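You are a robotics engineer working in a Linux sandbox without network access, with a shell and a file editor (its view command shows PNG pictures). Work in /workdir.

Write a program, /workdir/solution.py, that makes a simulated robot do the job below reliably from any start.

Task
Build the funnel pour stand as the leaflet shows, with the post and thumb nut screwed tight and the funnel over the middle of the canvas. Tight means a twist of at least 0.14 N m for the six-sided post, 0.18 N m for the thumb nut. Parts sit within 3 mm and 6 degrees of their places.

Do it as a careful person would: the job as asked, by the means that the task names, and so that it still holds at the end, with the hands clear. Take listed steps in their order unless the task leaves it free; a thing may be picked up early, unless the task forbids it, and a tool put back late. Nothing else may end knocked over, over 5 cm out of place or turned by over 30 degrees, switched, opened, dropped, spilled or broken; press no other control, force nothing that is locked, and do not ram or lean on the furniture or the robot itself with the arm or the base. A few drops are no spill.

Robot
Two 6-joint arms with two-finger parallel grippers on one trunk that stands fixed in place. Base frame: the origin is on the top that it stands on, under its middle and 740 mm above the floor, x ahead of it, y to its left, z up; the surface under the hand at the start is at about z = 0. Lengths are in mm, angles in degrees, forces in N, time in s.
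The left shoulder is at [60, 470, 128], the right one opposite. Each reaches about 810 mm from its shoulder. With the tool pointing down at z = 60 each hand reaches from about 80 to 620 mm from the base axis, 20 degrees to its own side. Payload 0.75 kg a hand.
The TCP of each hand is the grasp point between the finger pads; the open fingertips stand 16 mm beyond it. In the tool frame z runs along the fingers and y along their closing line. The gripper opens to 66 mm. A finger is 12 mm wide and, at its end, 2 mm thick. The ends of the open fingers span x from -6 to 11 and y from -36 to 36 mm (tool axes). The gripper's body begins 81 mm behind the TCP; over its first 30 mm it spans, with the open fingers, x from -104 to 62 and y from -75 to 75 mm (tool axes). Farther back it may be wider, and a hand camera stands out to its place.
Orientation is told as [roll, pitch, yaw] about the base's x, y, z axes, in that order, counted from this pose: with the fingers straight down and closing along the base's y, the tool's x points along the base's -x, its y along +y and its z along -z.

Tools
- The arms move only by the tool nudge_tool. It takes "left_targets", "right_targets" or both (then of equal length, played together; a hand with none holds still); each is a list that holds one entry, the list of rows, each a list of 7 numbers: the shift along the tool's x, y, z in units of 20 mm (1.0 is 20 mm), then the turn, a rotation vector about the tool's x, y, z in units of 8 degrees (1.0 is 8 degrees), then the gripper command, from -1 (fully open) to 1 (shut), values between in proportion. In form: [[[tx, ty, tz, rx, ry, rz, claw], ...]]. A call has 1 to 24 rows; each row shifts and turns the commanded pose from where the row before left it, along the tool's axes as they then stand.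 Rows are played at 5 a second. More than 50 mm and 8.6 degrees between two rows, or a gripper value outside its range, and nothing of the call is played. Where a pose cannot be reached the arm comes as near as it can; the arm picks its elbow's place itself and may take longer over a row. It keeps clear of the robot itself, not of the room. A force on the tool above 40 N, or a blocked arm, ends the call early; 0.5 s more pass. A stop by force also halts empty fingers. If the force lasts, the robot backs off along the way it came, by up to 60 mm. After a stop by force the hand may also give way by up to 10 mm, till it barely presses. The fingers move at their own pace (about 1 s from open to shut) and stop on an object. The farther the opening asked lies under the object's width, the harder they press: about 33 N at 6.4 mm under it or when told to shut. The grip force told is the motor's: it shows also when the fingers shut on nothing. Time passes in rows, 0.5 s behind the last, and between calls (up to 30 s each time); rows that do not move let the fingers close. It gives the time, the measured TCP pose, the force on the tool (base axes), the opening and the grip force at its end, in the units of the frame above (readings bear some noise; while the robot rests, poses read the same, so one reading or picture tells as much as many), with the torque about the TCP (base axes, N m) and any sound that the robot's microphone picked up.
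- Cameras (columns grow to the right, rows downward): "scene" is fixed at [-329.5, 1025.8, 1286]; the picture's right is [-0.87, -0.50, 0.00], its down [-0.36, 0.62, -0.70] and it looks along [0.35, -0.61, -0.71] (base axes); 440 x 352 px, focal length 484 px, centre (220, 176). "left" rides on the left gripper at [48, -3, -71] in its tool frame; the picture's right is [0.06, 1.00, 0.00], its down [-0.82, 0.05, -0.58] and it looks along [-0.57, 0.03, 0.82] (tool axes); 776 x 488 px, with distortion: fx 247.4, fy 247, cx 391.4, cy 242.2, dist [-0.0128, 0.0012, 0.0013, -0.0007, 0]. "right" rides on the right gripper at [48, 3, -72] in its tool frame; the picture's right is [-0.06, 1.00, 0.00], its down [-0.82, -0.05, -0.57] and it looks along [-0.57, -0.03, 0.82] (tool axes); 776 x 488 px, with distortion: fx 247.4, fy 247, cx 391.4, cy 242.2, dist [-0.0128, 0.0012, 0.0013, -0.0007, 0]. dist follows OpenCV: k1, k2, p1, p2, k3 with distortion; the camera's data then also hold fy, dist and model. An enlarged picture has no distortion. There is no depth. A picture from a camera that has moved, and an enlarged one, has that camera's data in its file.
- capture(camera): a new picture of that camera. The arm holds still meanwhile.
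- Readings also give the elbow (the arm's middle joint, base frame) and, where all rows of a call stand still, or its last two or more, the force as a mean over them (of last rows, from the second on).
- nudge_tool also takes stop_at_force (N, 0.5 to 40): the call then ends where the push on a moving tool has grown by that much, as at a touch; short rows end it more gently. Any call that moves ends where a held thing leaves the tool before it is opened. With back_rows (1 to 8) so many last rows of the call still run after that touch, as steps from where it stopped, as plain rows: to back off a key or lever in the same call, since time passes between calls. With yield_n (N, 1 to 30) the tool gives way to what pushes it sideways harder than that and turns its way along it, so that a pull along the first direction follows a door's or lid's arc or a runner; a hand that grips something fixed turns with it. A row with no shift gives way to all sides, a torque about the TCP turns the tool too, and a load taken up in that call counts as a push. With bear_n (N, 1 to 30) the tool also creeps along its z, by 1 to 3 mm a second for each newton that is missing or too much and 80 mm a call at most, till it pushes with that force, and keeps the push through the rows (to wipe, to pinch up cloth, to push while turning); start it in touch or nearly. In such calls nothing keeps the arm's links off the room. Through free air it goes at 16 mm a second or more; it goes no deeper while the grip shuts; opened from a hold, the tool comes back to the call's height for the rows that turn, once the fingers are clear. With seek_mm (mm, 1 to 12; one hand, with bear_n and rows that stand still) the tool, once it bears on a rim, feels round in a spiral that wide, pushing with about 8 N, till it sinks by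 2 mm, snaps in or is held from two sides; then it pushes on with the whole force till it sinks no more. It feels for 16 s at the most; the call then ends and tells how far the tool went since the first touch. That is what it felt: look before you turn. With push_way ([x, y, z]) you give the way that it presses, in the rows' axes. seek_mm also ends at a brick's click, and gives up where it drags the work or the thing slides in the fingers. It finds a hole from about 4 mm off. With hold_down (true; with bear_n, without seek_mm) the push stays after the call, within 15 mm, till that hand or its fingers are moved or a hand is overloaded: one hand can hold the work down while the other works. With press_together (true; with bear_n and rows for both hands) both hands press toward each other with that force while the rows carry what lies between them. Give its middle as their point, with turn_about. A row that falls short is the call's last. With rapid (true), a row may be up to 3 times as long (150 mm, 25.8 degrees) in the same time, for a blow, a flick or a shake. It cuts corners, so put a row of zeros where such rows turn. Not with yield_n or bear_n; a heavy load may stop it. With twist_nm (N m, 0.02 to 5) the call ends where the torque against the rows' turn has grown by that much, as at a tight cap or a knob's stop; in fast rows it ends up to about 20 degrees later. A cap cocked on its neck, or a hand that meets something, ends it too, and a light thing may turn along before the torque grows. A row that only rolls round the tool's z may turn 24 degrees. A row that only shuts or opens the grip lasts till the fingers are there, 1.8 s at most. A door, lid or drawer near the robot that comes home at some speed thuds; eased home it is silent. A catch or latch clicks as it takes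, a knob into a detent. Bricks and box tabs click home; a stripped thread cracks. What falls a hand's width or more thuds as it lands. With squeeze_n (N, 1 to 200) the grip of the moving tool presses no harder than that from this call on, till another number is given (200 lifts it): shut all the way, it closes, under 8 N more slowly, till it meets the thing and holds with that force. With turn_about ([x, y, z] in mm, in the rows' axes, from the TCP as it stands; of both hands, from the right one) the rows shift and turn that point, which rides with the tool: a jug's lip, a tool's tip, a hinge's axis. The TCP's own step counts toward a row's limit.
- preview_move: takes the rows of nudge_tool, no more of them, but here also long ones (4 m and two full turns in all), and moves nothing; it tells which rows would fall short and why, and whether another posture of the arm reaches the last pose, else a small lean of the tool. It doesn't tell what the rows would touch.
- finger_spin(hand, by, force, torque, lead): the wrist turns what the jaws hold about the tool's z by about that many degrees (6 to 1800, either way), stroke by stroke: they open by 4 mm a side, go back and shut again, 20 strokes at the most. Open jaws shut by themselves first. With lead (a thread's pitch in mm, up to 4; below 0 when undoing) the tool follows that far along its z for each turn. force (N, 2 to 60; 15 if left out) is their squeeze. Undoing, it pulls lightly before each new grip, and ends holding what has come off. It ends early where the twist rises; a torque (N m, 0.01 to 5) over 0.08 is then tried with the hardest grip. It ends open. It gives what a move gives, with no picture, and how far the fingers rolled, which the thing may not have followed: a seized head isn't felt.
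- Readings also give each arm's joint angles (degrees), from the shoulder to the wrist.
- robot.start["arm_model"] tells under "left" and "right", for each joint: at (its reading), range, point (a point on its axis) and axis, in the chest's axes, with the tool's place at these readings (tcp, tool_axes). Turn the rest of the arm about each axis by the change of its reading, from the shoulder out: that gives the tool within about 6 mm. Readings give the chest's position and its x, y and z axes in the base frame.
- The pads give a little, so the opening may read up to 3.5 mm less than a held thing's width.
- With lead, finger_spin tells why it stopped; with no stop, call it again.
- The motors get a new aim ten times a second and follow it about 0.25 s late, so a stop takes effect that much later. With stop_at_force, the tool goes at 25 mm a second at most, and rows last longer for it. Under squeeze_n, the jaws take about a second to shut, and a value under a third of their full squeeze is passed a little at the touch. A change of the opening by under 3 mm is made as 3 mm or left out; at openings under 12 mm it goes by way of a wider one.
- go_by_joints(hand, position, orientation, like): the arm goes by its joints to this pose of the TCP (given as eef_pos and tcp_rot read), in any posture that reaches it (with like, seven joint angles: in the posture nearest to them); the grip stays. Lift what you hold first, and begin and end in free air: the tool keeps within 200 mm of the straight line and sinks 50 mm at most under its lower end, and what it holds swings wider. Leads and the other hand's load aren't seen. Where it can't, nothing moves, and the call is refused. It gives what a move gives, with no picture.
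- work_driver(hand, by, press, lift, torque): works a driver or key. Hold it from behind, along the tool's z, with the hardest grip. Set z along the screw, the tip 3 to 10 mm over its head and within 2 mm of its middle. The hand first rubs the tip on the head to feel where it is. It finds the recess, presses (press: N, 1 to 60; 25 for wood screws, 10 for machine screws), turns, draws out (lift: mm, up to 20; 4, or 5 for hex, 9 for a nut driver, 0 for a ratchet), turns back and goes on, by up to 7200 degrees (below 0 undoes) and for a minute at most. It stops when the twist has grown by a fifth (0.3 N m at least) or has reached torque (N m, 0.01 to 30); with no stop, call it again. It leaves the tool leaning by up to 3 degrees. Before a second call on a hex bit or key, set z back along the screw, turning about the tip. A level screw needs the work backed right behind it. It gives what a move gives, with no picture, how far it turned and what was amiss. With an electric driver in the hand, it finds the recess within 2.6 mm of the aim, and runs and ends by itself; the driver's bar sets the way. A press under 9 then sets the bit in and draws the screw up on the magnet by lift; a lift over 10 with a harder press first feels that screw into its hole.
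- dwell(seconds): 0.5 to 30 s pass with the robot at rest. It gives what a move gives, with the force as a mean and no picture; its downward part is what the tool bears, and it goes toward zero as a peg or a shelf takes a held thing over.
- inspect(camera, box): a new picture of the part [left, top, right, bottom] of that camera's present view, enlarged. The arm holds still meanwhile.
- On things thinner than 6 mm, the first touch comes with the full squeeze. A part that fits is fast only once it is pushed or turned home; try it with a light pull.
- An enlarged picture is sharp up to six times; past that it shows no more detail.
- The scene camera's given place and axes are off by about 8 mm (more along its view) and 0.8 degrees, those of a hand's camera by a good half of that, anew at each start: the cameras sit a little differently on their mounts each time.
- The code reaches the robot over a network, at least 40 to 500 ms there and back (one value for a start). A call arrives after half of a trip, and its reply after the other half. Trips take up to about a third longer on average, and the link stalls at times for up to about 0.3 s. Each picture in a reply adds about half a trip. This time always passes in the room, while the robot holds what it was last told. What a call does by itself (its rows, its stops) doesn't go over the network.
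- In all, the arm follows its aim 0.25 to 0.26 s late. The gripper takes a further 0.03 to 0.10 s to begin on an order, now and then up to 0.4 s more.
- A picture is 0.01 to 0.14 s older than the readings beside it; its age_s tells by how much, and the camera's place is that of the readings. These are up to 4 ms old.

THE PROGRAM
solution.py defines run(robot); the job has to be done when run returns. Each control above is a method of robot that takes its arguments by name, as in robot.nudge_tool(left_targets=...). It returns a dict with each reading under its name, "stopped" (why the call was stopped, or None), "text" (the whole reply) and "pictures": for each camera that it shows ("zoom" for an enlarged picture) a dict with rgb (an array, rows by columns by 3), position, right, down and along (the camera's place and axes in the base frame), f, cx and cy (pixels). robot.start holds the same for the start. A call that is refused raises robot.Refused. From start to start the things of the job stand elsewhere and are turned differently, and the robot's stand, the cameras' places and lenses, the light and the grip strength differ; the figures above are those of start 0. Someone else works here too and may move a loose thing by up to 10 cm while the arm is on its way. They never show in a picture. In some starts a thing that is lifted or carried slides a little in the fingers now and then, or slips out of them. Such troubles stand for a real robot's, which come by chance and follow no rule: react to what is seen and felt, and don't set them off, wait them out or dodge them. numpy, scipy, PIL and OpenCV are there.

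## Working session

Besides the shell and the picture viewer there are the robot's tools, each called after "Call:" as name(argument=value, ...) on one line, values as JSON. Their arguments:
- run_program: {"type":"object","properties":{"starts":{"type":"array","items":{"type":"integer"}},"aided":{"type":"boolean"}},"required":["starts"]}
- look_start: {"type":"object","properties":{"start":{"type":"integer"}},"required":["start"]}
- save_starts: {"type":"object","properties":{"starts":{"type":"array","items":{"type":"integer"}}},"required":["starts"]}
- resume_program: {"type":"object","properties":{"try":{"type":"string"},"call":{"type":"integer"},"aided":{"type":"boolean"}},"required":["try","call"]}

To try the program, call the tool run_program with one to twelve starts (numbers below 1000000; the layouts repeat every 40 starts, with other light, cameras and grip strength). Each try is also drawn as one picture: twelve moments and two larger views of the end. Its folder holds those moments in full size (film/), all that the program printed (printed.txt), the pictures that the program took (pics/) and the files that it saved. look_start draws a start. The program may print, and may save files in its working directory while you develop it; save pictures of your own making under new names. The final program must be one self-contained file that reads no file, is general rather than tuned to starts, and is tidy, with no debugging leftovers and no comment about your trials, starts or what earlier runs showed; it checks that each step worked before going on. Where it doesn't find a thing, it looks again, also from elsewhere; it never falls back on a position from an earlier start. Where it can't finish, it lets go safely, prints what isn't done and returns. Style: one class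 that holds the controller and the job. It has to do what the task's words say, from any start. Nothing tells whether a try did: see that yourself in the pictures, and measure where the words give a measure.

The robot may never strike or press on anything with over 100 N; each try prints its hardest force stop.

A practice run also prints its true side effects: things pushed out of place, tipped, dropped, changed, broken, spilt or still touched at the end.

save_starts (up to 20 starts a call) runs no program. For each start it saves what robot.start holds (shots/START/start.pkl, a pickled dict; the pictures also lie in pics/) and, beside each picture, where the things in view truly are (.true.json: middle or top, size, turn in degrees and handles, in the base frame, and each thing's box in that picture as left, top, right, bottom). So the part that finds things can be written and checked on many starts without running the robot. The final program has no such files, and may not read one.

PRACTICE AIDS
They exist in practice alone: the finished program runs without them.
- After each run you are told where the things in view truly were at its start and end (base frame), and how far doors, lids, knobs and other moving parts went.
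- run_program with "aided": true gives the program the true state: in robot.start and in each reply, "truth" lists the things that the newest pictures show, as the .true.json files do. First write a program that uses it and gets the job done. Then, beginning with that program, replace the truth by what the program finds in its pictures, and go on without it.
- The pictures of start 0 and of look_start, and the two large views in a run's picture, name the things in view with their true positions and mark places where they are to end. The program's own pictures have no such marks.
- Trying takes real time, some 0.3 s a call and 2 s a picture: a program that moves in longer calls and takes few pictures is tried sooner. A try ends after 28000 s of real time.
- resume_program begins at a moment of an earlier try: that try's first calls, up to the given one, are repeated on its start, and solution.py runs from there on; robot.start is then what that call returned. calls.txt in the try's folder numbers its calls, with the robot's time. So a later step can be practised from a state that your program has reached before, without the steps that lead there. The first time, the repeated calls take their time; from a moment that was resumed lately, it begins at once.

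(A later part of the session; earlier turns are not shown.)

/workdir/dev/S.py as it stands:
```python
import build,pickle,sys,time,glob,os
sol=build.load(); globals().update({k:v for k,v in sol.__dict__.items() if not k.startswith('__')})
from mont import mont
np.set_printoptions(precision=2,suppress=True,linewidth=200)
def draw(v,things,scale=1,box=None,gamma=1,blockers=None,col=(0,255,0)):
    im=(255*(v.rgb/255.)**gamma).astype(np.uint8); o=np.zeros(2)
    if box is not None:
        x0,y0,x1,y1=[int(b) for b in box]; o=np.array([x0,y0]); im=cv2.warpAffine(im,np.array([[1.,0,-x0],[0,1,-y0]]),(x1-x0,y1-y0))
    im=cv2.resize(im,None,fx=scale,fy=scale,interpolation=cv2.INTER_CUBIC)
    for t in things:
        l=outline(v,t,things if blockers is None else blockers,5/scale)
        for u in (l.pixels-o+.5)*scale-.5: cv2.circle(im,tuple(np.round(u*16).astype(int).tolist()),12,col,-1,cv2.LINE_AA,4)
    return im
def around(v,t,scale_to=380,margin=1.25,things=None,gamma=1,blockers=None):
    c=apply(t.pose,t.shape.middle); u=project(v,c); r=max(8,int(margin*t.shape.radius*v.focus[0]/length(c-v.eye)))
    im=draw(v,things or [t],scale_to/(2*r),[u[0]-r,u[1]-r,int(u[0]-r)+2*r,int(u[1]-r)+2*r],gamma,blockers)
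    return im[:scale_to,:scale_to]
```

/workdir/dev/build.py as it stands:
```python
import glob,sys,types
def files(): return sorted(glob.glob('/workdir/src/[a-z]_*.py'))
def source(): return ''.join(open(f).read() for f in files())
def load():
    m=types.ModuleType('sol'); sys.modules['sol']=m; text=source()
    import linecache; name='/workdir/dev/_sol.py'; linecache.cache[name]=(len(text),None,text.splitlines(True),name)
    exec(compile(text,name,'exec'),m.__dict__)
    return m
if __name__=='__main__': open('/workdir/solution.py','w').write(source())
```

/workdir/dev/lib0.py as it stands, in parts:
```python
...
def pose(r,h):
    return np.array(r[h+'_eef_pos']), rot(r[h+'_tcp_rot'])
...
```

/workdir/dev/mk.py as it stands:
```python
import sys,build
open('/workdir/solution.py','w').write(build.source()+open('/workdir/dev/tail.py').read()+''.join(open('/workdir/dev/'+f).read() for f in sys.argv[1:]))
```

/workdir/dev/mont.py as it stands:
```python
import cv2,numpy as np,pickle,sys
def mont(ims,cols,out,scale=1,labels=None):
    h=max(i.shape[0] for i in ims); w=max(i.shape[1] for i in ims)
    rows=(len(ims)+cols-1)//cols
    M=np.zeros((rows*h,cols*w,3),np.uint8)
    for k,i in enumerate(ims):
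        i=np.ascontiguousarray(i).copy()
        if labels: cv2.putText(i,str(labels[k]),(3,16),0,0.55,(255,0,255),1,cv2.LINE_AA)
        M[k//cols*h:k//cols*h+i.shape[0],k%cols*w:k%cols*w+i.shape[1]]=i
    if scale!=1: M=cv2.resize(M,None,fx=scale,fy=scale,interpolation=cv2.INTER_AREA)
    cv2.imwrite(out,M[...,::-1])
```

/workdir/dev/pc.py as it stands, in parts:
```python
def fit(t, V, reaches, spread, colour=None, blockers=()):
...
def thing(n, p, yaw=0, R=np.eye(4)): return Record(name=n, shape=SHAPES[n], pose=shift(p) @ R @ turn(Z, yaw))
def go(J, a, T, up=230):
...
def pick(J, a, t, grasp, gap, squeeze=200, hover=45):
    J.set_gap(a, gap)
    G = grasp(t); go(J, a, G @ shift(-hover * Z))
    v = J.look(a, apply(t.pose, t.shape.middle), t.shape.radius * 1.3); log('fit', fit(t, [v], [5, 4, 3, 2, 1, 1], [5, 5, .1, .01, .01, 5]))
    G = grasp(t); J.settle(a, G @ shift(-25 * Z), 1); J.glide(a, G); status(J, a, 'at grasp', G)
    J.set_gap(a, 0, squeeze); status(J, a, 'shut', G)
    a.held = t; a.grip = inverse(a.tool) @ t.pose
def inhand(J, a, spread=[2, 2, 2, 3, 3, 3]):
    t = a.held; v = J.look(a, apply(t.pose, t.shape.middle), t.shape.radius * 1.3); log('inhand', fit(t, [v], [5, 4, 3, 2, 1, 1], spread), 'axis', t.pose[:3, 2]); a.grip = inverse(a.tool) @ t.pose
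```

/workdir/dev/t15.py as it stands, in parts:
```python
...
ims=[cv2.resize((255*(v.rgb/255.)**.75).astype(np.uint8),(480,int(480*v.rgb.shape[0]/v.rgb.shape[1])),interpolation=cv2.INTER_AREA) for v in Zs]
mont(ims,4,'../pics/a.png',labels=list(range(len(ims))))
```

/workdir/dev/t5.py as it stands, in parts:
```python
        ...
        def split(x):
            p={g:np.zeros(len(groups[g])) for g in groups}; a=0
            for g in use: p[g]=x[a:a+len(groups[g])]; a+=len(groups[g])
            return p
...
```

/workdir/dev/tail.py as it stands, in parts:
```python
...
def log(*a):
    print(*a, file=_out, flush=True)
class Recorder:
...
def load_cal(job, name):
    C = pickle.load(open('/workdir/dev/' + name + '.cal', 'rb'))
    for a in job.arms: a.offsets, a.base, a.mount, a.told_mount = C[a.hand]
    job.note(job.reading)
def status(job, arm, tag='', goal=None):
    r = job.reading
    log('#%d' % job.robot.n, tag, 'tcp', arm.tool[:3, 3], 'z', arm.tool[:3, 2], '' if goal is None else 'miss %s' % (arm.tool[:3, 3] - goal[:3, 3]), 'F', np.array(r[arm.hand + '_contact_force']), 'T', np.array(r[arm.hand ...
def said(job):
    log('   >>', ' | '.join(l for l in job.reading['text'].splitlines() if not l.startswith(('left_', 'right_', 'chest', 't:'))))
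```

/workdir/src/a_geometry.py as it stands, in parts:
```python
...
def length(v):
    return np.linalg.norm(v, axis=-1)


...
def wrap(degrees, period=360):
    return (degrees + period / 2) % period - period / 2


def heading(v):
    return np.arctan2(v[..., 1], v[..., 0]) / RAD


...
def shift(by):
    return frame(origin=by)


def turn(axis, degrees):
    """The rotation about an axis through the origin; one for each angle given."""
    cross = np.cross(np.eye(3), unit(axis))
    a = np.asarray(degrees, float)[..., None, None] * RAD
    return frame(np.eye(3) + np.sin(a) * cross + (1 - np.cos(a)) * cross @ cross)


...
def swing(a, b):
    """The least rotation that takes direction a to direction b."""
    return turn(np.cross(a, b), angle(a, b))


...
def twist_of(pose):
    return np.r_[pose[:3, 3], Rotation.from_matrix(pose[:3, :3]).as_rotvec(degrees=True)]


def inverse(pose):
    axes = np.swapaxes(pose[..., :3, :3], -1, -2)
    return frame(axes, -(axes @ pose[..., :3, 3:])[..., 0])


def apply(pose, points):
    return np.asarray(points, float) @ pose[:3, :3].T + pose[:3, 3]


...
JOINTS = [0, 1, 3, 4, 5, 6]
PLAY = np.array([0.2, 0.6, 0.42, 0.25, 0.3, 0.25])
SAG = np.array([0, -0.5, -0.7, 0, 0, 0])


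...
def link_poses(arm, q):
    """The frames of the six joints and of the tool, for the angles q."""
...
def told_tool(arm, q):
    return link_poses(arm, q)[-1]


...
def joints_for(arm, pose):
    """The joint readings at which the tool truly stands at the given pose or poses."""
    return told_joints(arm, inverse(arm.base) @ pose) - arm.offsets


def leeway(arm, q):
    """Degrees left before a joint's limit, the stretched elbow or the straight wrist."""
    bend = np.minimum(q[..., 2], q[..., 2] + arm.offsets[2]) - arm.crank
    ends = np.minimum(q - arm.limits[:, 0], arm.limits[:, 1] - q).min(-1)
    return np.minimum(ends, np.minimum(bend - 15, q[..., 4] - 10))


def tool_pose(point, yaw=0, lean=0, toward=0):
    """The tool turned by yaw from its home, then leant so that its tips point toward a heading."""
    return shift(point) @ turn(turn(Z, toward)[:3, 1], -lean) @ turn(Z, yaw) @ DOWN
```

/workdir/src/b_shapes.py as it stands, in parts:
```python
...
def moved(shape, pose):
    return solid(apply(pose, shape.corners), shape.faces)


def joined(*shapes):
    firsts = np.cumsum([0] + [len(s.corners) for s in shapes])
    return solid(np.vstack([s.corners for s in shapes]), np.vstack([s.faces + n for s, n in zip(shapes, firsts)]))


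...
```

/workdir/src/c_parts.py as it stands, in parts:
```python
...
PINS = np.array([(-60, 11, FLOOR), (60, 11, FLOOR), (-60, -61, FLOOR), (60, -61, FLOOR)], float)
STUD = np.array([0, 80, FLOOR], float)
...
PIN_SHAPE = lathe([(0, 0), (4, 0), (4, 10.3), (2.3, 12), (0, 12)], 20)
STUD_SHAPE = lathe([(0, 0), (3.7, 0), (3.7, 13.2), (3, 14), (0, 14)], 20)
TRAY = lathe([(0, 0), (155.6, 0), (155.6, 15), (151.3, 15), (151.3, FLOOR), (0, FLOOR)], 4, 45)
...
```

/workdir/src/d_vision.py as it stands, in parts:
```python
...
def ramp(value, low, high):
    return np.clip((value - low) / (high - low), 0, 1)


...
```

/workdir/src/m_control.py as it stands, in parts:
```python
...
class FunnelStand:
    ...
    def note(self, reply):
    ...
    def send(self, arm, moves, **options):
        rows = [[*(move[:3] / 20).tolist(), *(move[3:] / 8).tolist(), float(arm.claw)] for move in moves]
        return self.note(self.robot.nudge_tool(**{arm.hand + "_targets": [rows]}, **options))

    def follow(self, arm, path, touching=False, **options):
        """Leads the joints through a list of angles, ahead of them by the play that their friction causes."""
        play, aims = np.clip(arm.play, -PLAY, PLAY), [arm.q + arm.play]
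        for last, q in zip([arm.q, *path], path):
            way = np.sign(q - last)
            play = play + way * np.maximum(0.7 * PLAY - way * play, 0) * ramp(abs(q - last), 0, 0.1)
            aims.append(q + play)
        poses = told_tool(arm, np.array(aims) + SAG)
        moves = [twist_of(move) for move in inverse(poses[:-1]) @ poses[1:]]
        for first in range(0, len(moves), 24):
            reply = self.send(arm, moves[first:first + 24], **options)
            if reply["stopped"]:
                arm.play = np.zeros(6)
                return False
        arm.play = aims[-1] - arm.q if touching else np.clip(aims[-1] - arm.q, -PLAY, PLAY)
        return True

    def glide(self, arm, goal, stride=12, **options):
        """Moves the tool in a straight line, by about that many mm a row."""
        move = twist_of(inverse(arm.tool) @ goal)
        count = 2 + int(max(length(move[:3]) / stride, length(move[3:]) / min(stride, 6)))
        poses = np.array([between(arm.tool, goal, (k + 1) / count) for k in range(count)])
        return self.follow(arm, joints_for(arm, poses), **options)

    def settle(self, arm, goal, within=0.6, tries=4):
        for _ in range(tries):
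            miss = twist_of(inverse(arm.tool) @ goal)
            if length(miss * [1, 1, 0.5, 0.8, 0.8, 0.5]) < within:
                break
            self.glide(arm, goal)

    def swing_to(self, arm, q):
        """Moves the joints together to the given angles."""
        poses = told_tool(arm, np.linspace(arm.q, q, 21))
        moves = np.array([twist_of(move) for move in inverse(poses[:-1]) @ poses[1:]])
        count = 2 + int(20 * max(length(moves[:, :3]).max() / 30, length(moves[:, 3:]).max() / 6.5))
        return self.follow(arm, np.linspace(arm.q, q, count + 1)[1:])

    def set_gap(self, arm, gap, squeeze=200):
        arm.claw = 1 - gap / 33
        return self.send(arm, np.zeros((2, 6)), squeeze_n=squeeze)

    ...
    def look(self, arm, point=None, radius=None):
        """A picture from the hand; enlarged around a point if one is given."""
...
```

Call:
run_program(starts=[39,5])

```text
start 39: the program ran to its end; ended at 432 s after 256 calls; force stops 0; side effects: none; picture: runs/016_start39/film.png
truly, at the start (base frame, mm): drip pan middle [305.0, 10.0, 11.0], turned -90.0 degrees; canvas riser middle [352.0, 229.0, 21.0], turned -71.0 degrees; canvas riser middle [393.0, 322.0, 21.0], turned 126.0 degrees; canvas riser middle [358.0, 174.0, 21.0], turned 178.0 degrees; small canvas middle [275.0, 275.0, 49.0], turned -90.0 degrees; spacer sleeve middle [416.0, -262.0, 31.0], turned 179.0 degrees; ring arm middle [285.0, -300.0, 16.0], turned -90.0 degrees; pouring funnel middle [439.0, -111.0, 20.0], turned 169.0 degrees; funnel divider middle [288.0, -225.0, 28.0], turned -119.0 degrees; six-sided post middle [405.0, -335.0, 82.0], turned 90.0 degrees; thumb nut middle [183.0, -232.0, 11.0], turned -86.0 degrees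; funnel board middle [315.0, -255.0, 31.0], turned -90.0 degrees; funnel stand leaflet middle [585.0, 10.0, 133.0], turned -90.0 degrees; riser board middle [315.0, 275.0, 21.0], turned -90.0 degrees; red painting t-shirt middle [256.0, -529.0, 35.0], its own corners (two of the hem, then the upper outer ends) [[196.0, -553.0, 1.0], [247.0, -506.0, 1.0], [362.0, -540.0, 1.0], [280.0, -568.0, 1.0]], the middle of its top edge [272.0, -550.0, 77.0], 17% lying open
truly, at the end (base frame, mm): drip pan middle [305.0, 10.0, 11.0], turned -90.0 degrees; canvas riser middle [352.0, 229.0, 21.0], turned -71.0 degrees; canvas riser middle [393.0, 322.0, 21.0], turned 126.0 degrees; canvas riser middle [358.0, 174.0, 21.0], turned 178.0 degrees; canvas riser middle [211.0, 177.0, 21.0], turned 51.0 degrees; small canvas middle [275.0, 275.0, 49.0], turned -90.0 degrees; spacer sleeve middle [416.0, -262.0, 31.0], turned 179.0 degrees; ring arm middle [285.0, -300.0, 16.0], turned -90.0 degrees; pouring funnel middle [439.0, -111.0, 20.0], turned 169.0 degrees; funnel divider middle [288.0, -225.0, 28.0], turned -119.0 degrees; six-sided post middle [405.0, -335.0, 82.0], turned 90.0 degrees; thumb nut middle [183.0, -232.0, 11.0], turned -86.0 degrees; funnel stand leaflet middle [585.0, 10.0, 133.0], turned -90.0 degrees; riser board middle [315.0, 275.0, 21.0], turned -90.0 degrees; funnel board middle [315.0, -255.0, 31.0], turned -90.0 degrees; yellow towel middle [285.0, 536.0, 22.0], its own corners [[229.0, 580.0, 1.0], [191.0, 496.0, 28.0], [217.0, 469.0, 1.0], [425.0, 474.0, 3.0]], 28% lying open

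start 5: the program ran to its end; ended at 403 s after 256 calls; force stops 0; side effects: none; picture: runs/016_start5/film.png
truly, at the start (base frame, mm): drip pan middle [334.0, -39.0, 11.0], turned 100.0 degrees; canvas riser middle [449.0, 292.0, 21.0], turned 105.0 degrees; canvas riser middle [357.0, 139.0, 21.0], turned -81.0 degrees; canvas riser middle [421.0, 195.0, 21.0], turned -67.0 degrees; canvas riser middle [254.0, 182.0, 21.0], turned 3.0 degrees; small canvas middle [336.0, 237.0, 49.0], turned -97.0 degrees; spacer sleeve middle [441.0, -316.0, 31.0], turned -35.0 degrees; ring arm middle [336.0, -347.0, 16.0], turned -65.0 degrees; pouring funnel middle [440.0, -245.0, 49.0], turned 90.0 degrees; funnel divider middle [306.0, -216.0, 28.0], turned -34.0 degrees; six-sided post middle [455.0, -385.0, 82.0], turned 90.0 degrees; thumb nut middle [224.0, -231.0, 8.0], turned 49.0 degrees; riser board middle [376.0, 231.0, 21.0], turned -97.0 degrees; funnel board middle [365.0, -305.0, 31.0], turned -90.0 degrees; funnel stand leaflet middle [648.0, -9.0, 133.0], turned -91.0 degrees; red painting t-shirt middle [306.0, -579.0, 35.0], its own corners (two of the hem, then the upper outer ends) [[246.0, -603.0, 1.0], [297.0, -556.0, 1.0], [412.0, -590.0, 1.0], [330.0, -618.0, 1.0]], the middle of its top edge [322.0, -600.0, 77.0], 17% lying open
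truly, at the end (base frame, mm): drip pan middle [334.0, -39.0, 11.0], turned 100.0 degrees; canvas riser middle [449.0, 292.0, 21.0], turned 105.0 degrees; canvas riser middle [357.0, 139.0, 21.0], turned -81.0 degrees; canvas riser middle [421.0, 195.0, 21.0], turned -67.0 degrees; canvas riser middle [254.0, 182.0, 21.0], turned 3.0 degrees; small canvas middle [336.0, 237.0, 49.0], turned -97.0 degrees; spacer sleeve middle [441.0, -316.0, 31.0], turned -35.0 degrees; ring arm middle [336.0, -347.0, 16.0], turned -65.0 degrees; pouring funnel middle [440.0, -245.0, 49.0], turned 90.0 degrees; funnel divider middle [306.0, -216.0, 28.0], turned -34.0 degrees; six-sided post middle [455.0, -385.0, 82.0], turned 90.0 degrees; thumb nut middle [224.0, -231.0, 8.0], turned 49.0 degrees; riser board middle [376.0, 231.0, 21.0], turned -97.0 degrees; funnel stand leaflet middle [648.0, -9.0, 133.0], turned -91.0 degrees; yellow towel middle [335.0, 486.0, 22.0], its own corners [[279.0, 530.0, 1.0], [241.0, 446.0, 28.0], [267.0, 419.0, 1.0], [475.0, 424.0, 3.0]], 28% lying open; funnel board middle [365.0, -305.0, 31.0], turned -90.0 degrees
```

```bash
cd /workdir/dev; cat > t17.py <<'E'
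from S import *
def plot(xs,ys,cols,size=(320,240),label=''):
    im=np.full((size[1],size[0],3),255,np.uint8); xs=np.array(xs);ys=np.array(ys)
    lx=np.abs(xs).max()*1.05; y0,y1=ys.min()-.05,ys.max()+.05
    f=lambda x,y:(int((x+lx)/(2*lx)*size[0]),int((y1-y)/(y1-y0)*size[1]))
    cv2.line(im,f(0,y0),f(0,y1),(200,200,200)); cv2.line(im,f(-lx,0),f(lx,0),(200,200,200))
    for x,y,c in zip(xs,ys,cols): cv2.circle(im,f(x,y),3,c,-1)
    cv2.putText(im,'%s x±%.1f y %.2f..%.2f'.replace('±','+-')%(label,lx,y0,y1),(3,size[1]-5),0,.42,(0,0,0)); return im
ims=[]
for run,g in (('016_start39',0),('016_start39',1),('016_start39',2),('016_start5',1),('016_start5',4)):
    D=[d for d in pickle.load(open(f'../runs/{run}/lag.pkl','rb')) if d[0]==g]
    A=np.array([d[2] for d in D]);Q=np.array([d[3] for d in D]);N=[d[1] for d in D]
    for j in range(6):
        x=(A[1:]-Q[:-1])[:,j]; y=(A-Q)[1:,j]; still=np.all(A[1:]==A[:-1],1)
        ims.append(plot(x,y,[(255,0,255) if s else {2:(255,0,0),4:(0,160,0),8:(0,0,255)}[n] for n,s in zip(N[1:],still)],label='g%d j%d'%(g,j)))
mont(ims,6,'../pics/a.png')
E
python3 t17.py
```

```text
(no output)
```

View /workdir/pics/a.png

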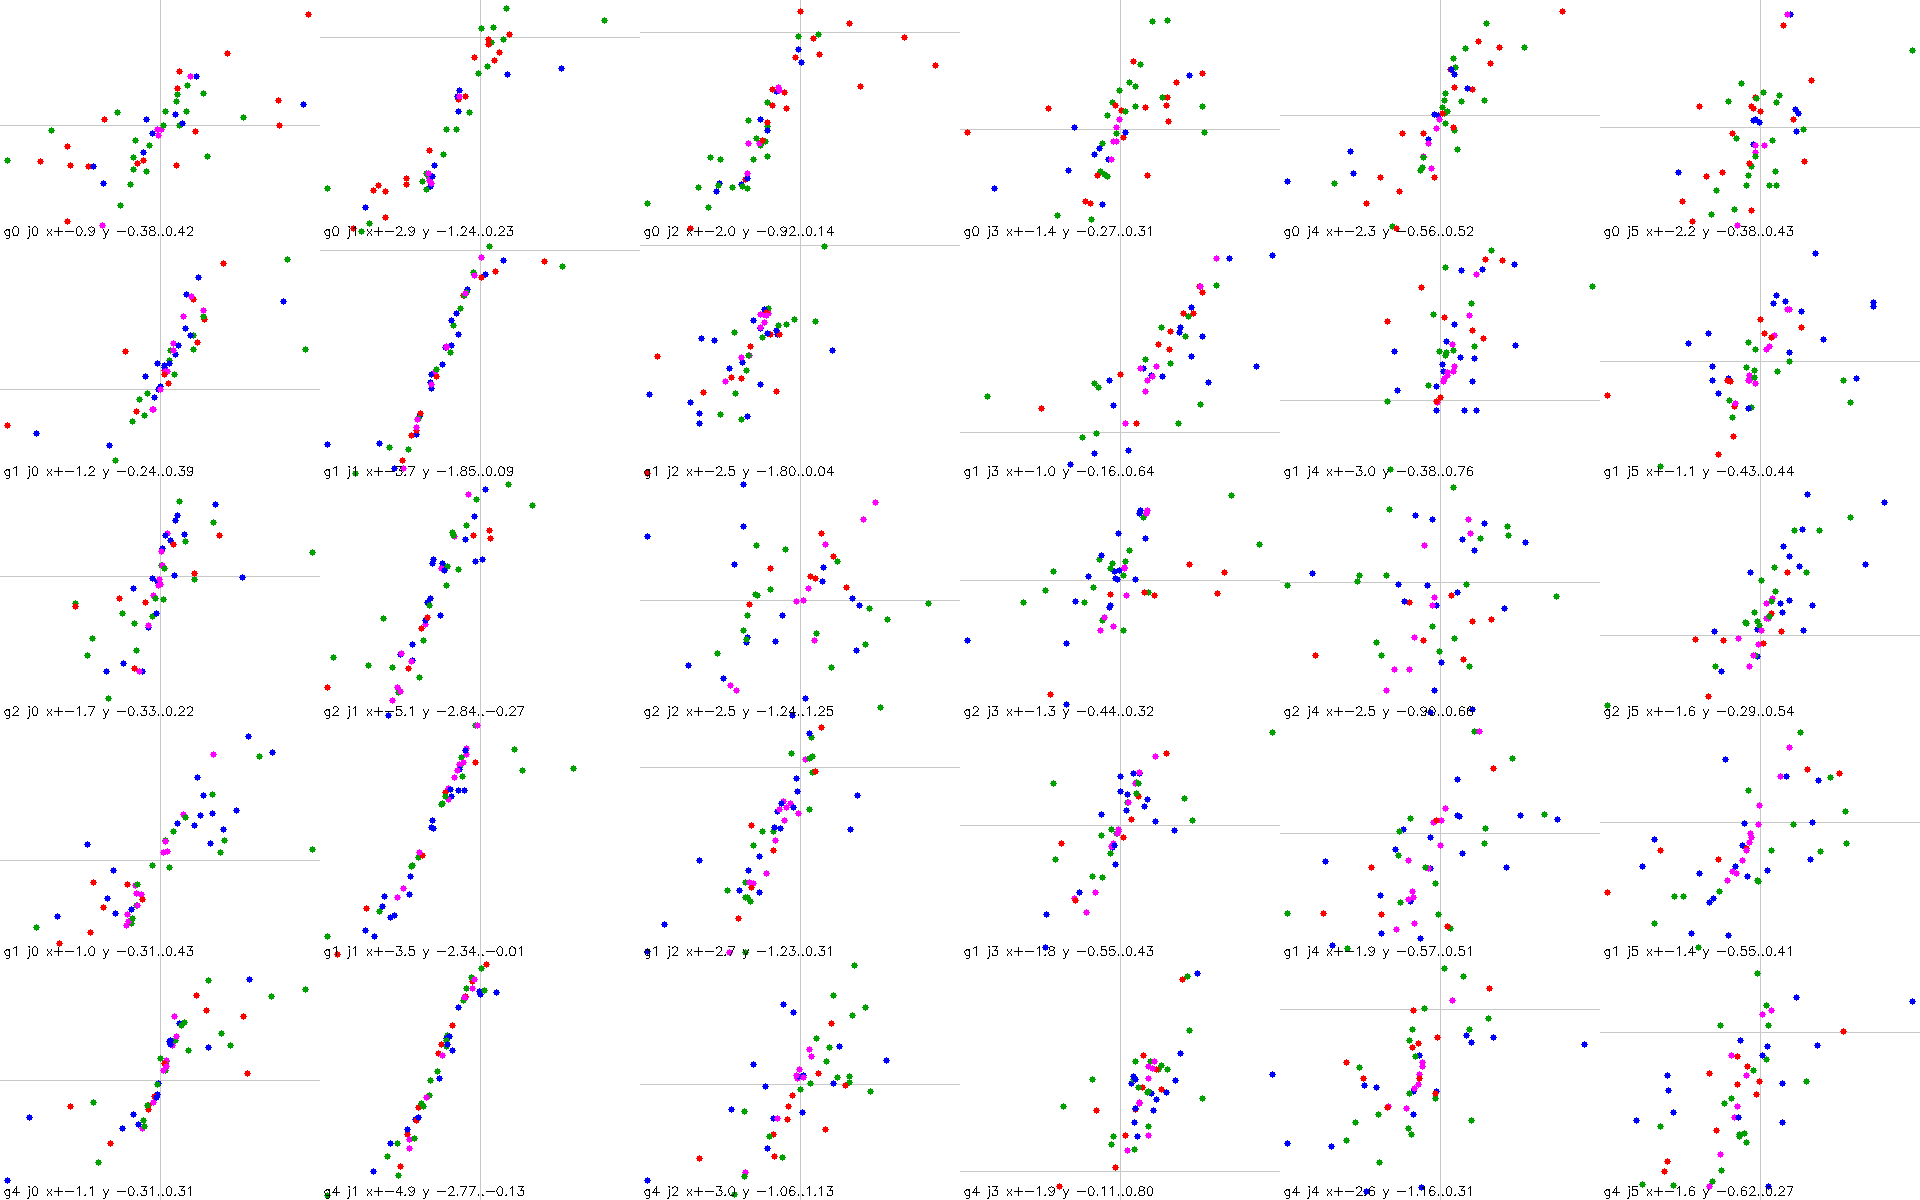

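```bash
cd /workdir; python3 - <<'E'
s=open('src/a_geometry.py').read()
s=s.replace('''PLAY = np.array([0.2, 0.6, 0.42, 0.25, 0.3, 0.25])
SAG = np.array([0, -0.5, -0.7, 0, 0, 0])
''','')
s=s.replace('''def leeway(arm, q):''','''def joint_slack(arm, q):
    """How far each joint's aim leads it for the arm's weight, and at most for its friction."""
    load = length(link_poses(arm, q)[3][..., :2, 3] - arm.shoulder[:2])[..., None] / 480
    return (load * [0, -1.1, 0, 0, 0, 0] + [0, 0, -0.45, 0, 0, 0],
            load * [0, 1.0, 0, 0, 0, 0] + [0.2, 0, 0.48, 0.22, 0.36, 0.27])


def leeway(arm, q):''')
open('src/a_geometry.py','w').write(s)
s=open('src/m_control.py').read()
a=s.index('        play, aims = np.clip'); b=s.index('        moves = [twist_of(move) for move in inverse')
s=s[:a]+'''        path = np.vstack([arm.q, path])
        sag, most = joint_slack(arm, path)
        plays = [arm.play]
        for step, limit in zip(np.diff(path, axis=0), most[1:]):
            play, way = np.clip(plays[-1], -limit, limit), np.sign(step)
            plays.append(play + way * np.maximum(0.8 * limit - way * play, 0) * ramp(abs(step), 0, 0.1))
        poses = told_tool(arm, path + plays + sag)
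'''+s[b:]
s=s.replace('''        arm.play = aims[-1] - arm.q if touching else np.clip(aims[-1] - arm.q, -PLAY, PLAY)
''','''        arm.play = path[-1] + plays[-1] - arm.q
        if not touching:
            arm.play = np.clip(arm.play, -most[-1], most[-1])
''')
s=s.replace('''                arm.play = np.zeros(6)
                return False''','''                arm.play = -joint_slack(arm, arm.q)[0]
                return False''')
open('src/m_control.py','w').write(s)
E
cat >> dev/pc.py <<'E'
def save(J, name, **kw):
    pickle.dump(dict(arms=[{k: v for k, v in vars(a).items()} for a in J.arms], things=J.things, kw=kw), open('%s.pkl' % name, 'wb')); log('SAVED', name, 'call', J.robot.n)
def restore(J, path):
    D = pickle.load(open('/workdir/runs/' + path + '.pkl', 'rb'))
    for a, d in zip(J.arms, D['arms']): vars(a).update(d)
    J.things = D['things']; return D['kw']
PAN = joined(TRAY, *[moved(PIN_SHAPE, shift(p)) for p in PINS], moved(STUD_SHAPE, shift(STUD)))
def upright(a, P, yaw, lean=0, toward=0, spin=None):
    T = tool_pose([0, 0, 0], yaw, lean, toward); T = swing((T @ a.grip)[:3, 2], Z) @ T
    if spin is not None: T = turn(Z, wrap(spin - heading((T @ a.grip)[:3, 0]))) @ T
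    return shift(P - (T @ a.grip)[:3, 3]) @ T
E
cat > dev/p4.py <<'E'
def run(robot):
    J = FunnelStand(Recorder(robot)); load_cal(J, '007_start39'); L, R = J.arms
    go(J, L, tool_pose([200, 330, 250], -30))
    J.set_gap(R, 24); T = tool_pose([196.5, 10, 26], 90)
    go(J, R, shift(25 * Z) @ T); J.settle(R, shift(15 * Z) @ T); J.glide(R, T); J.set_gap(R, 0)
    G = shift([-62, -20, 0]) @ T
    for k in range(5):
        J.glide(R, G, stride=6, touching=True) if k == 0 else None
        if k: 
            keep = R.play.copy(); q = joints_for(R, G); P = told_tool(R, np.linspace(R.q + keep, q + keep, 4)); J.send(R, [twist_of(m) for m in inverse(P[:-1]) @ P[1:]]); R.play = q + keep - R.q
        status(J, R, 'drag', G)
        if length(R.tool[:2, 3] - G[:2, 3]) < 4: break
    J.glide(R, R.tool); status(J, R, 'relax', G); J.set_gap(R, 20); status(J, R, 'open', G)
    pan = Record(shape=PAN, pose=R.tool @ inverse(T) @ shift([305, 10, 0]) @ turn(Z, -90)); pan.pose = shift([*pan.pose[:2, 3], 0]) @ turn(Z, heading(pan.pose[:3, 0]))
    J.glide(R, shift(60 * Z) @ R.tool); J.set_gap(R, 66); V = []
    for yaw in (20, 80): go(J, R, tool_pose(pan.pose[:3, 3] + [20, 0, 110], yaw), 110); V.append(J.look(R))
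    log('pan', pan.pose[:3, 3], fit(pan, V, [6, 5, 4, 3, 2, 2, 1, 1], [5, 5, .1, .01, .01, 3]), pan.pose[:3, 3], heading(pan.pose[:3, 0]))
    t = thing('post', [405, -335, 6])
    pick(J, R, t, lambda t: tool_pose(t.pose[:3, 3] + 125 * Z, 0), 30, 200, 55)
    J.glide(R, shift(30 * Z) @ R.tool, stride=4); status(J, R, 'lifted'); inhand(J, R)
    P = apply(pan.pose, STUD); go(J, R, upright(R, P + 45 * Z, 60), 210); status(J, R, 'hover', upright(R, P, 60))
    stud = Record(shape=STUD_SHAPE, pose=shift(P)); v = J.look(R, P + 25 * Z, 45); log('stud', fit(stud, [v], [3, 2, 1, 1], [3, 3, .1, .01, .01, .01], blockers=[t])); P = stud.pose[:3, 3]; inhand(J, R)
    goal = lambda d: upright(R, P + d * Z, 60)
    J.settle(R, goal(26), 1)
    for d in (21, 17): J.glide(R, goal(d), stride=3); status(J, R, 'over', goal(0))
    J.look(R, P + 20 * Z, 30)
    J.glide(R, goal(8), stride=3, touching=True); status(J, R, 'down', goal(0)); said(J); J.look(R, P + 20 * Z, 30)
    save(J, 'a', pan=pan, P=P)
    for k in range(4):
        J.note(J.robot.finger_spin(hand='right', by=1080, force=15, torque=0.2, lead=1.25)); said(J); status(J, R, 'spun', goal(0)); J.look(R, P + 20 * Z, 30)
    R.held = None; R.claw = 1 - 30 / 33; J.set_gap(R, 30); J.glide(R, shift(45 * Z) @ R.tool); J.look(R)
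E
cd dev; python3 mk.py pc.py p4.py
```

```text
(no output)
```

Call:
run_program(starts=[39])

```text
start 39: the program ran to its end; ended at 290 s after 72 calls; force stops 0; side effects: none; picture: runs/017_start39/film.png
truly, at the start (base frame, mm): drip pan middle [305.0, 10.0, 11.0], turned -90.0 degrees; canvas riser middle [352.0, 229.0, 21.0], turned -71.0 degrees; canvas riser middle [393.0, 322.0, 21.0], turned 126.0 degrees; canvas riser middle [358.0, 174.0, 21.0], turned 178.0 degrees; small canvas middle [275.0, 275.0, 49.0], turned -90.0 degrees; spacer sleeve middle [416.0, -262.0, 31.0], turned 179.0 degrees; ring arm middle [285.0, -300.0, 16.0], turned -90.0 degrees; pouring funnel middle [439.0, -111.0, 20.0], turned 169.0 degrees; funnel divider middle [288.0, -225.0, 28.0], turned -119.0 degrees; six-sided post middle [405.0, -335.0, 82.0], turned 90.0 degrees; thumb nut middle [183.0, -232.0, 11.0], turned -86.0 degrees; funnel board middle [315.0, -255.0, 31.0], turned -90.0 degrees; funnel stand leaflet middle [585.0, 10.0, 133.0], turned -90.0 degrees; riser board middle [315.0, 275.0, 21.0], turned -90.0 degrees; red painting t-shirt middle [256.0, -529.0, 35.0], its own corners (two of the hem, then the upper outer ends) [[196.0, -553.0, 1.0], [247.0, -506.0, 1.0], [362.0, -540.0, 1.0], [280.0, -568.0, 1.0]], the middle of its top edge [272.0, -550.0, 77.0], 17% lying open
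truly, at the end (base frame, mm): drip pan middle [230.0, -11.0, 11.0], turned -90.0 degrees; canvas riser middle [352.0, 229.0, 21.0], turned -71.0 degrees; canvas riser middle [393.0, 322.0, 21.0], turned 126.0 degrees; canvas riser middle [358.0, 174.0, 21.0], turned 178.0 degrees; small canvas middle [275.0, 275.0, 49.0], turned -90.0 degrees; spacer sleeve middle [416.0, -262.0, 31.0], turned 179.0 degrees; ring arm middle [284.0, -300.0, 16.0], turned -90.0 degrees; pouring funnel middle [439.0, -111.0, 20.0], turned 169.0 degrees; funnel divider middle [288.0, -225.0, 28.0], turned -119.0 degrees; six-sided post middle [310.0, -11.0, 88.0], turned 75.0 degrees; thumb nut middle [183.0, -232.0, 11.0], turned -86.0 degrees; riser board middle [315.0, 275.0, 21.0], turned -90.0 degrees; funnel stand leaflet middle [585.0, 10.0, 133.0], turned -90.0 degrees; yellow towel middle [285.0, 536.0, 22.0], its own corners [[229.0, 580.0, 1.0], [191.0, 496.0, 28.0], [217.0, 469.0, 1.0], [425.0, 474.0, 3.0]], 28% lying open; funnel board middle [315.0, -255.0, 31.0], turned -90.0 degrees
```

```bash
cd /workdir; cat runs/017*/out.txt | sed 's/tcp .* miss/miss/'
```

```text
#12 drag miss [40.16 -4.4  -0.94] F [16.6 16.  -7. ] T [0.21 0.23 0.5 ] gap 4.8 33.0
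#13 drag miss [25.86 -5.44 -0.43] F [24.1 12.  -6.9] T [-0.18 -0.34  0.68] gap 5.0 33.4
#14 drag miss [ 2.66 -3.41 -0.22] F [18.7  4.7 -9.7] T [ 0.29 -0.64  0.58] gap 4.2 32.6
#15 drag miss [-12.35  -1.93   0.28] F [13.6  6.3 -4.1] T [ 0.03 -0.37  0.37] gap 4.0 32.6
#16 drag miss [-13.15  -1.74   0.16] F [ 8.9 -2.8 -4.3] T [-0.29 -0.18  0.16] gap 3.8 33.4
#17 relax miss [-12.97  -1.61   0.1 ] F [-1.6 15.  -2.5] T [-0.5   0.22  0.04] gap 3.8 32.7
#18 open miss [-4.85 -2.89  0.16] F [ 0.4 11.5 -4.6] T [-0.12  0.17  0.01] gap 20.2 1.1
pan [238.18 -14.93   0.  ] [-3.6   0.72  0.03  0.   -0.    0.81] [234.58 -14.21   0.03] -90.13810255802674
fit [ 0.21  0.14 -0.01  0.   -0.   -0.69]
#37 at grasp miss [ 0.74 -0.65 -0.12] F [ 0.3 -0.9  4.9] T [-0.04  0.38 -0.03] gap 30.0 0.0
#38 shut miss [ 0.64 -0.74 -0.92] F [0.2 0.2 6.4] T [-0.24  0.3   0.05] gap 9.2 32.7
#39 lifted tcp [ 405.65 -335.56  157.46] z [ 0. -0. -1.]  F [ 2.7  0.8 -9.6] T [ 0.09 -0.36 -0.02] gap 9.2 33.7
inhand [ 0.03 -0.52  0.15  0.05  0.    0.57] axis [ 0. -0.  1.]
#44 hover miss [-0.22  0.29 40.71] F [13.9 23.4  3.7] T [-0.3   0.21 -0.01] gap 9.2 33.3
stud [0. 0. 0. 0. 0. 0.]
inhand [ 0.11 -0.02  0.03  0.14 -0.19  0.67] axis [-0.    0.01  1.  ]
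#50 over miss [ 0.4   0.32 22.6 ] F [ 7.3 12.5 -3.7] T [ 0.15 -0.03 -0.01] gap 9.2 32.8
#51 over miss [ 0.1   0.6  17.88] F [3.2 5.5 2.6] T [-0.36  0.13  0.03] gap 9.2 33.0
#54 down miss [ 0.01  0.38 14.  ] F [4.8 7.  6.2] T [-0.27  0.25  0.01] gap 9.2 32.6
   >> right joints allow a turn about the tool's z of: [170.0, -170.0]
SAVED a call 56
  #57 finger_spin STOP the arm has no room for the strokes
   >> fingers rolled: 217.0 | strokes: 5 | stopped: the arm has no room for the strokes
#57 spun miss [-5.66  1.52 16.24] F [-0.6 -2.8  0.2] T [ 0.25 -0.25 -0.02] gap 9.6 16.8
  #60 finger_spin STOP the arm has no room for the strokes
   >> fingers rolled: 92.0 | strokes: 5 | stopped: the arm has no room for the strokes
#60 spun miss [-5.37  1.28 15.45] F [6.2 9.6 4.6] T [-0.35  0.06  0.09] gap 9.6 19.6
  #63 finger_spin STOP the arm has no room for the strokes
   >> fingers rolled: 105.0 | strokes: 4 | stopped: the arm has no room for the strokes
#63 spun miss [-5.57  1.61 18.5 ] F [-4.3 -8.3 -0.1] T [ 0.34 -0.13  0.04] gap 9.6 13.2
  #66 finger_spin STOP the force on the tool changed by as much as was asked; the commanded pose is now the measured one
   >> stopped: the force on the tool changed by as much as was asked; the commanded pose is now the measured one | fingers rolled: 34.0 | strokes: 2
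#66 spun miss [-5.56  0.45 57.58] F [-4.3 -6.7 -5. ] T [ 0.34 -0.14 -0.03] gap 66.0 0.0
```

```bash
cd /workdir/dev; cat > pics.py <<'E'
import sys,glob,cv2,numpy as np,os
from mont import mont
d=glob.glob('/workdir/runs/%s*'%sys.argv[1])[0]; fs=[f for f in sorted(glob.glob(d+'/pics/*.png')) if not os.path.basename(f).startswith('000')]
lo=int(sys.argv[2]) if len(sys.argv)>2 else 0; hi=int(sys.argv[3]) if len(sys.argv)>3 else 9999; W=int(sys.argv[4]) if len(sys.argv)>4 else 400
fs=[f for f in fs if lo<=int(os.path.basename(f).split('_')[0])<=hi]
def rd(f):
    im=cv2.imread(f)[...,::-1]; im=(255*(im/255.)**.75).astype(np.uint8); s=min(W/im.shape[1],W*.75/im.shape[0]); return cv2.resize(im,None,fx=s,fy=s,interpolation=cv2.INTER_AREA)
mont([rd(f) for f in fs],min(len(fs),1600//W),'/workdir/pics/a.png',labels=[os.path.basename(f)[:-4] for f in fs])
E
python3 pics.py 017; grep -n finger_spin ../runs/017*/calls.txt | cut -c1-300; python3 - <<'E'
import pickle
f=open('/workdir/runs/017_start39/calls.pkl','rb'); C=[]
try:
    while 1: C.append(pickle.load(f))
except EOFError: pass
print(C[57][2]['text']); print(C[54][2]['right_joint angles'])
E
```

```text
57:57 129.8 s finger_spin
60:60 177.3 s finger_spin
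63:63 225.3 s finger_spin
66:66 283.1 s finger_spin
t: 129.8
left_eef_pos: [203.7, 342.2, 249.0]
left_tcp_rot: [2.9, 2.8, -26.7]
left_contact_force: [0.0, -0.4, -0.6]
left_wrist_torque: [0.02, -0.02, -0.04]
left_finger_gap: 66.0
left_grasp_force: 0.1
left_joint angles: [43.6, -29.2, 0.0, 113.6, -1.9, 99.1, 16.6]
left_elbow: [-8.0, 535.0, 419.0]
right_eef_pos: [308.6, -15.2, 150.3]
right_tcp_rot: [-2.5, 1.7, -86.3]
right_contact_force: [-0.6, -2.8, 0.2]
right_wrist_torque: [0.25, -0.25, -0.02]
right_finger_gap: 9.6
right_grasp_force: 16.8
right_joint angles: [60.1, 34.2, 0.0, 54.4, 3.0, 91.2, 146.5]
right_elbow: [168.1, -281.0, 343.0]
chest position: [-0.0, 0.1, 128.0]
chest axes: [[1.0, 0.0, 0.0], [0.0, 1.0, 0.0], [0.0, 0.0, 1.0]]
fingers rolled: 217.0
strokes: 5
stopped: the arm has no room for the strokes
[59.5, 34.1, 0.0, 55.1, 3.3, 90.1, -2.8]
```

View /workdir/pics/a.png

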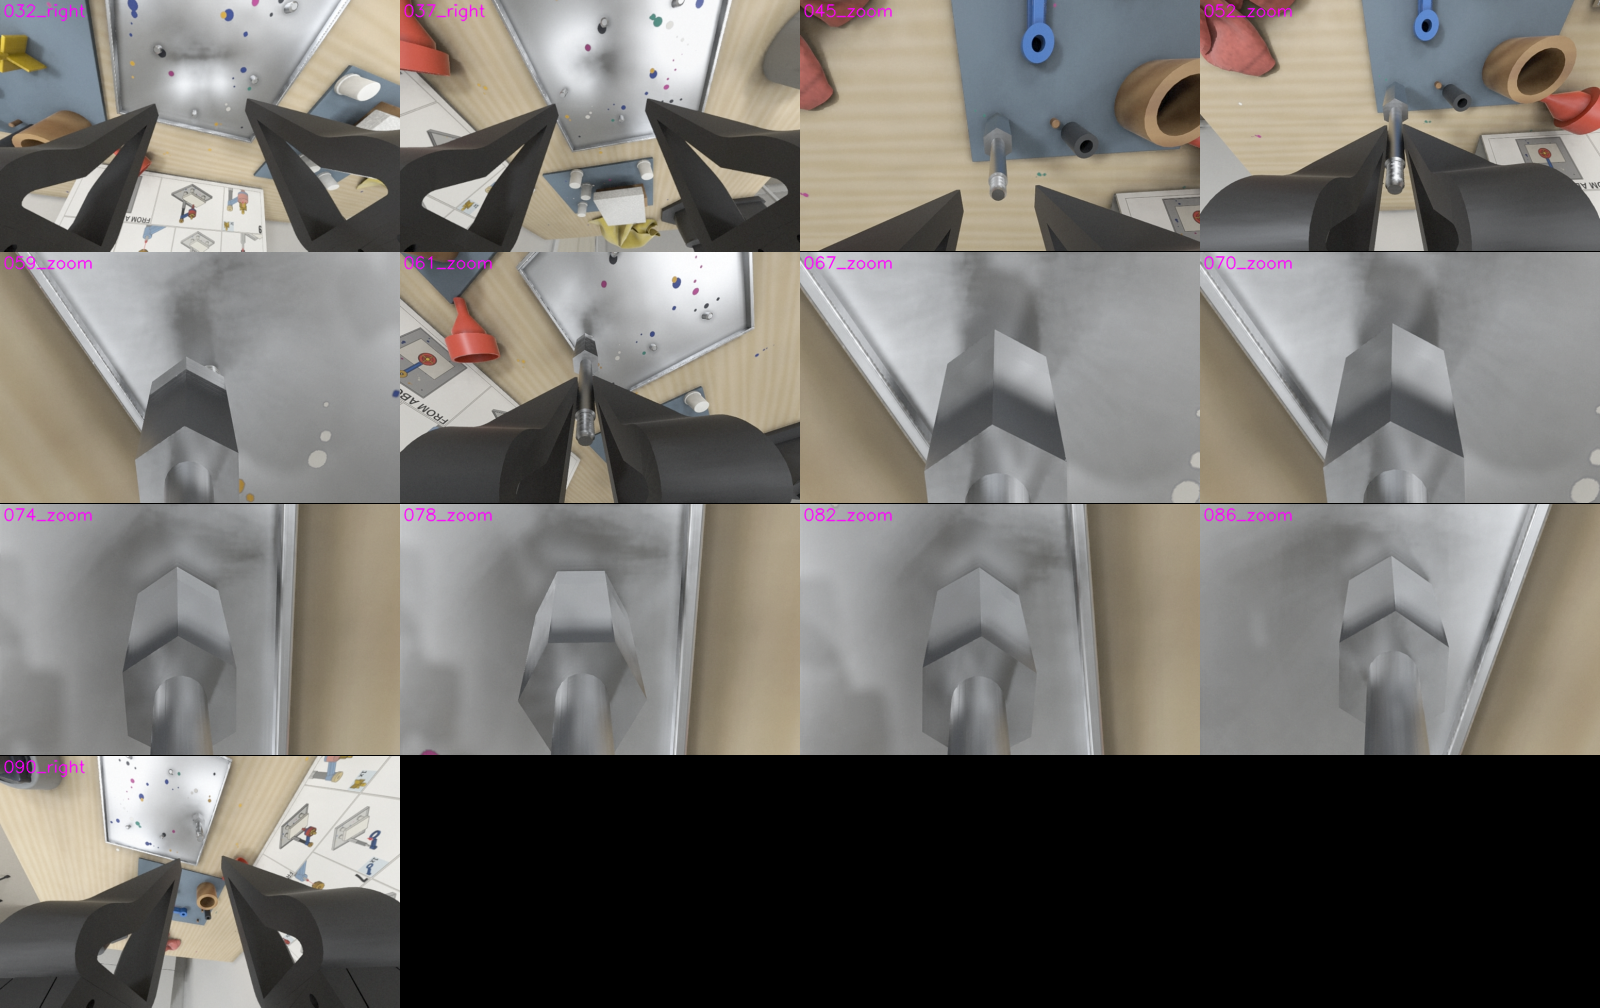

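```bash
cd /workdir/dev; cat >> pc.py <<'E'
def resumed(robot, origin, state):
    rec = Recorder(robot); rec.start = pickle.load(open('/workdir/runs/%s/calls.pkl' % origin, 'rb'))[2]
    J = FunnelStand(rec); kw = restore(J, state); J.note(robot.start); return J, kw
def stroke(J, a, deg, step=20, **kw):
    n = int(np.ceil(abs(deg) / step)); q0 = a.q[5]
    rep = J.send(a, [np.r_[0, 0, 0, 0, 0, deg / n]] * n, **kw); return a.q[5] - q0
E
cat > p5.py <<'E'
def run(robot):
    J, kw = resumed(robot, '017_start39', '017_start39/a'); L, R = J.arms; R.play *= 0
    P = np.array([310.3, -11, 8.]); t = R.held
    goal = lambda d: upright(R, P + d * Z, 190)
    J.swing_to(R, joints_for(R, goal(35))); log(R.q)
    J.settle(R, goal(26), 1)
    for d in (21, 17): J.glide(R, goal(d), stride=3); status(J, R, 'over', goal(0))
    J.glide(R, goal(9), stride=3, touching=True); status(J, R, 'down', goal(0))
    J.glide(R, goal(3), stride=3, touching=True); status(J, R, 'down', goal(0)); J.look(R, P + 20 * Z, 30)
    save(J, 'a', P=P)
    for k in range(8):
        d = stroke(J, R, 270, twist_nm=0.2); status(J, R, 'turned %.0f' % d, goal(0))
        J.set_gap(R, 20); status(J, R, ' open', goal(0)); stroke(J, R, -d); J.set_gap(R, 0); status(J, R, ' shut', goal(0))
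    R.held = None; J.set_gap(R, 30); J.glide(R, shift(45 * Z) @ R.tool); J.look(R)
E
python3 mk.py pc.py p5.py
```

```text
(no output)
```

Call:
resume_program(try="017_start39", call=44)

```text
start 39: the program ran to its end; ended at 179 s after 46 calls; force stops 0; side effects: none; picture: runs/018_start39/film.png
truly, at the start (base frame, mm): drip pan middle [305.0, 10.0, 11.0], turned -90.0 degrees; canvas riser middle [352.0, 229.0, 21.0], turned -71.0 degrees; canvas riser middle [393.0, 322.0, 21.0], turned 126.0 degrees; canvas riser middle [358.0, 174.0, 21.0], turned 178.0 degrees; small canvas middle [275.0, 275.0, 49.0], turned -90.0 degrees; spacer sleeve middle [416.0, -262.0, 31.0], turned 179.0 degrees; ring arm middle [285.0, -300.0, 16.0], turned -90.0 degrees; pouring funnel middle [439.0, -111.0, 20.0], turned 169.0 degrees; funnel divider middle [288.0, -225.0, 28.0], turned -119.0 degrees; six-sided post middle [405.0, -335.0, 82.0], turned 90.0 degrees; thumb nut middle [183.0, -232.0, 11.0], turned -86.0 degrees; funnel board middle [315.0, -255.0, 31.0], turned -90.0 degrees; funnel stand leaflet middle [585.0, 10.0, 133.0], turned -90.0 degrees; riser board middle [315.0, 275.0, 21.0], turned -90.0 degrees; red painting t-shirt middle [256.0, -529.0, 35.0], its own corners (two of the hem, then the upper outer ends) [[196.0, -553.0, 1.0], [247.0, -506.0, 1.0], [362.0, -540.0, 1.0], [280.0, -568.0, 1.0]], the middle of its top edge [272.0, -550.0, 77.0], 17% lying open
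truly, at the end (base frame, mm): drip pan middle [230.0, -11.0, 11.0], turned -90.0 degrees; canvas riser middle [352.0, 229.0, 21.0], turned -71.0 degrees; canvas riser middle [393.0, 322.0, 21.0], turned 126.0 degrees; canvas riser middle [358.0, 174.0, 21.0], turned 178.0 degrees; canvas riser middle [211.0, 177.0, 21.0], turned 51.0 degrees; small canvas middle [275.0, 275.0, 49.0], turned -90.0 degrees; spacer sleeve middle [416.0, -262.0, 31.0], turned 179.0 degrees; ring arm middle [284.0, -300.0, 16.0], turned -90.0 degrees; pouring funnel middle [439.0, -111.0, 20.0], turned 169.0 degrees; funnel divider middle [288.0, -225.0, 28.0], turned -119.0 degrees; six-sided post middle [310.0, -12.0, 84.0], turned -65.0 degrees; thumb nut middle [183.0, -232.0, 11.0], turned -86.0 degrees; riser board middle [315.0, 275.0, 21.0], turned -90.0 degrees; funnel stand leaflet middle [585.0, 10.0, 133.0], turned -90.0 degrees; funnel board middle [315.0, -255.0, 31.0], turned -90.0 degrees; yellow towel middle [285.0, 536.0, 22.0], its own corners [[229.0, 580.0, 1.0], [191.0, 496.0, 28.0], [217.0, 469.0, 1.0], [425.0, 474.0, 3.0]], 28% lying open
```

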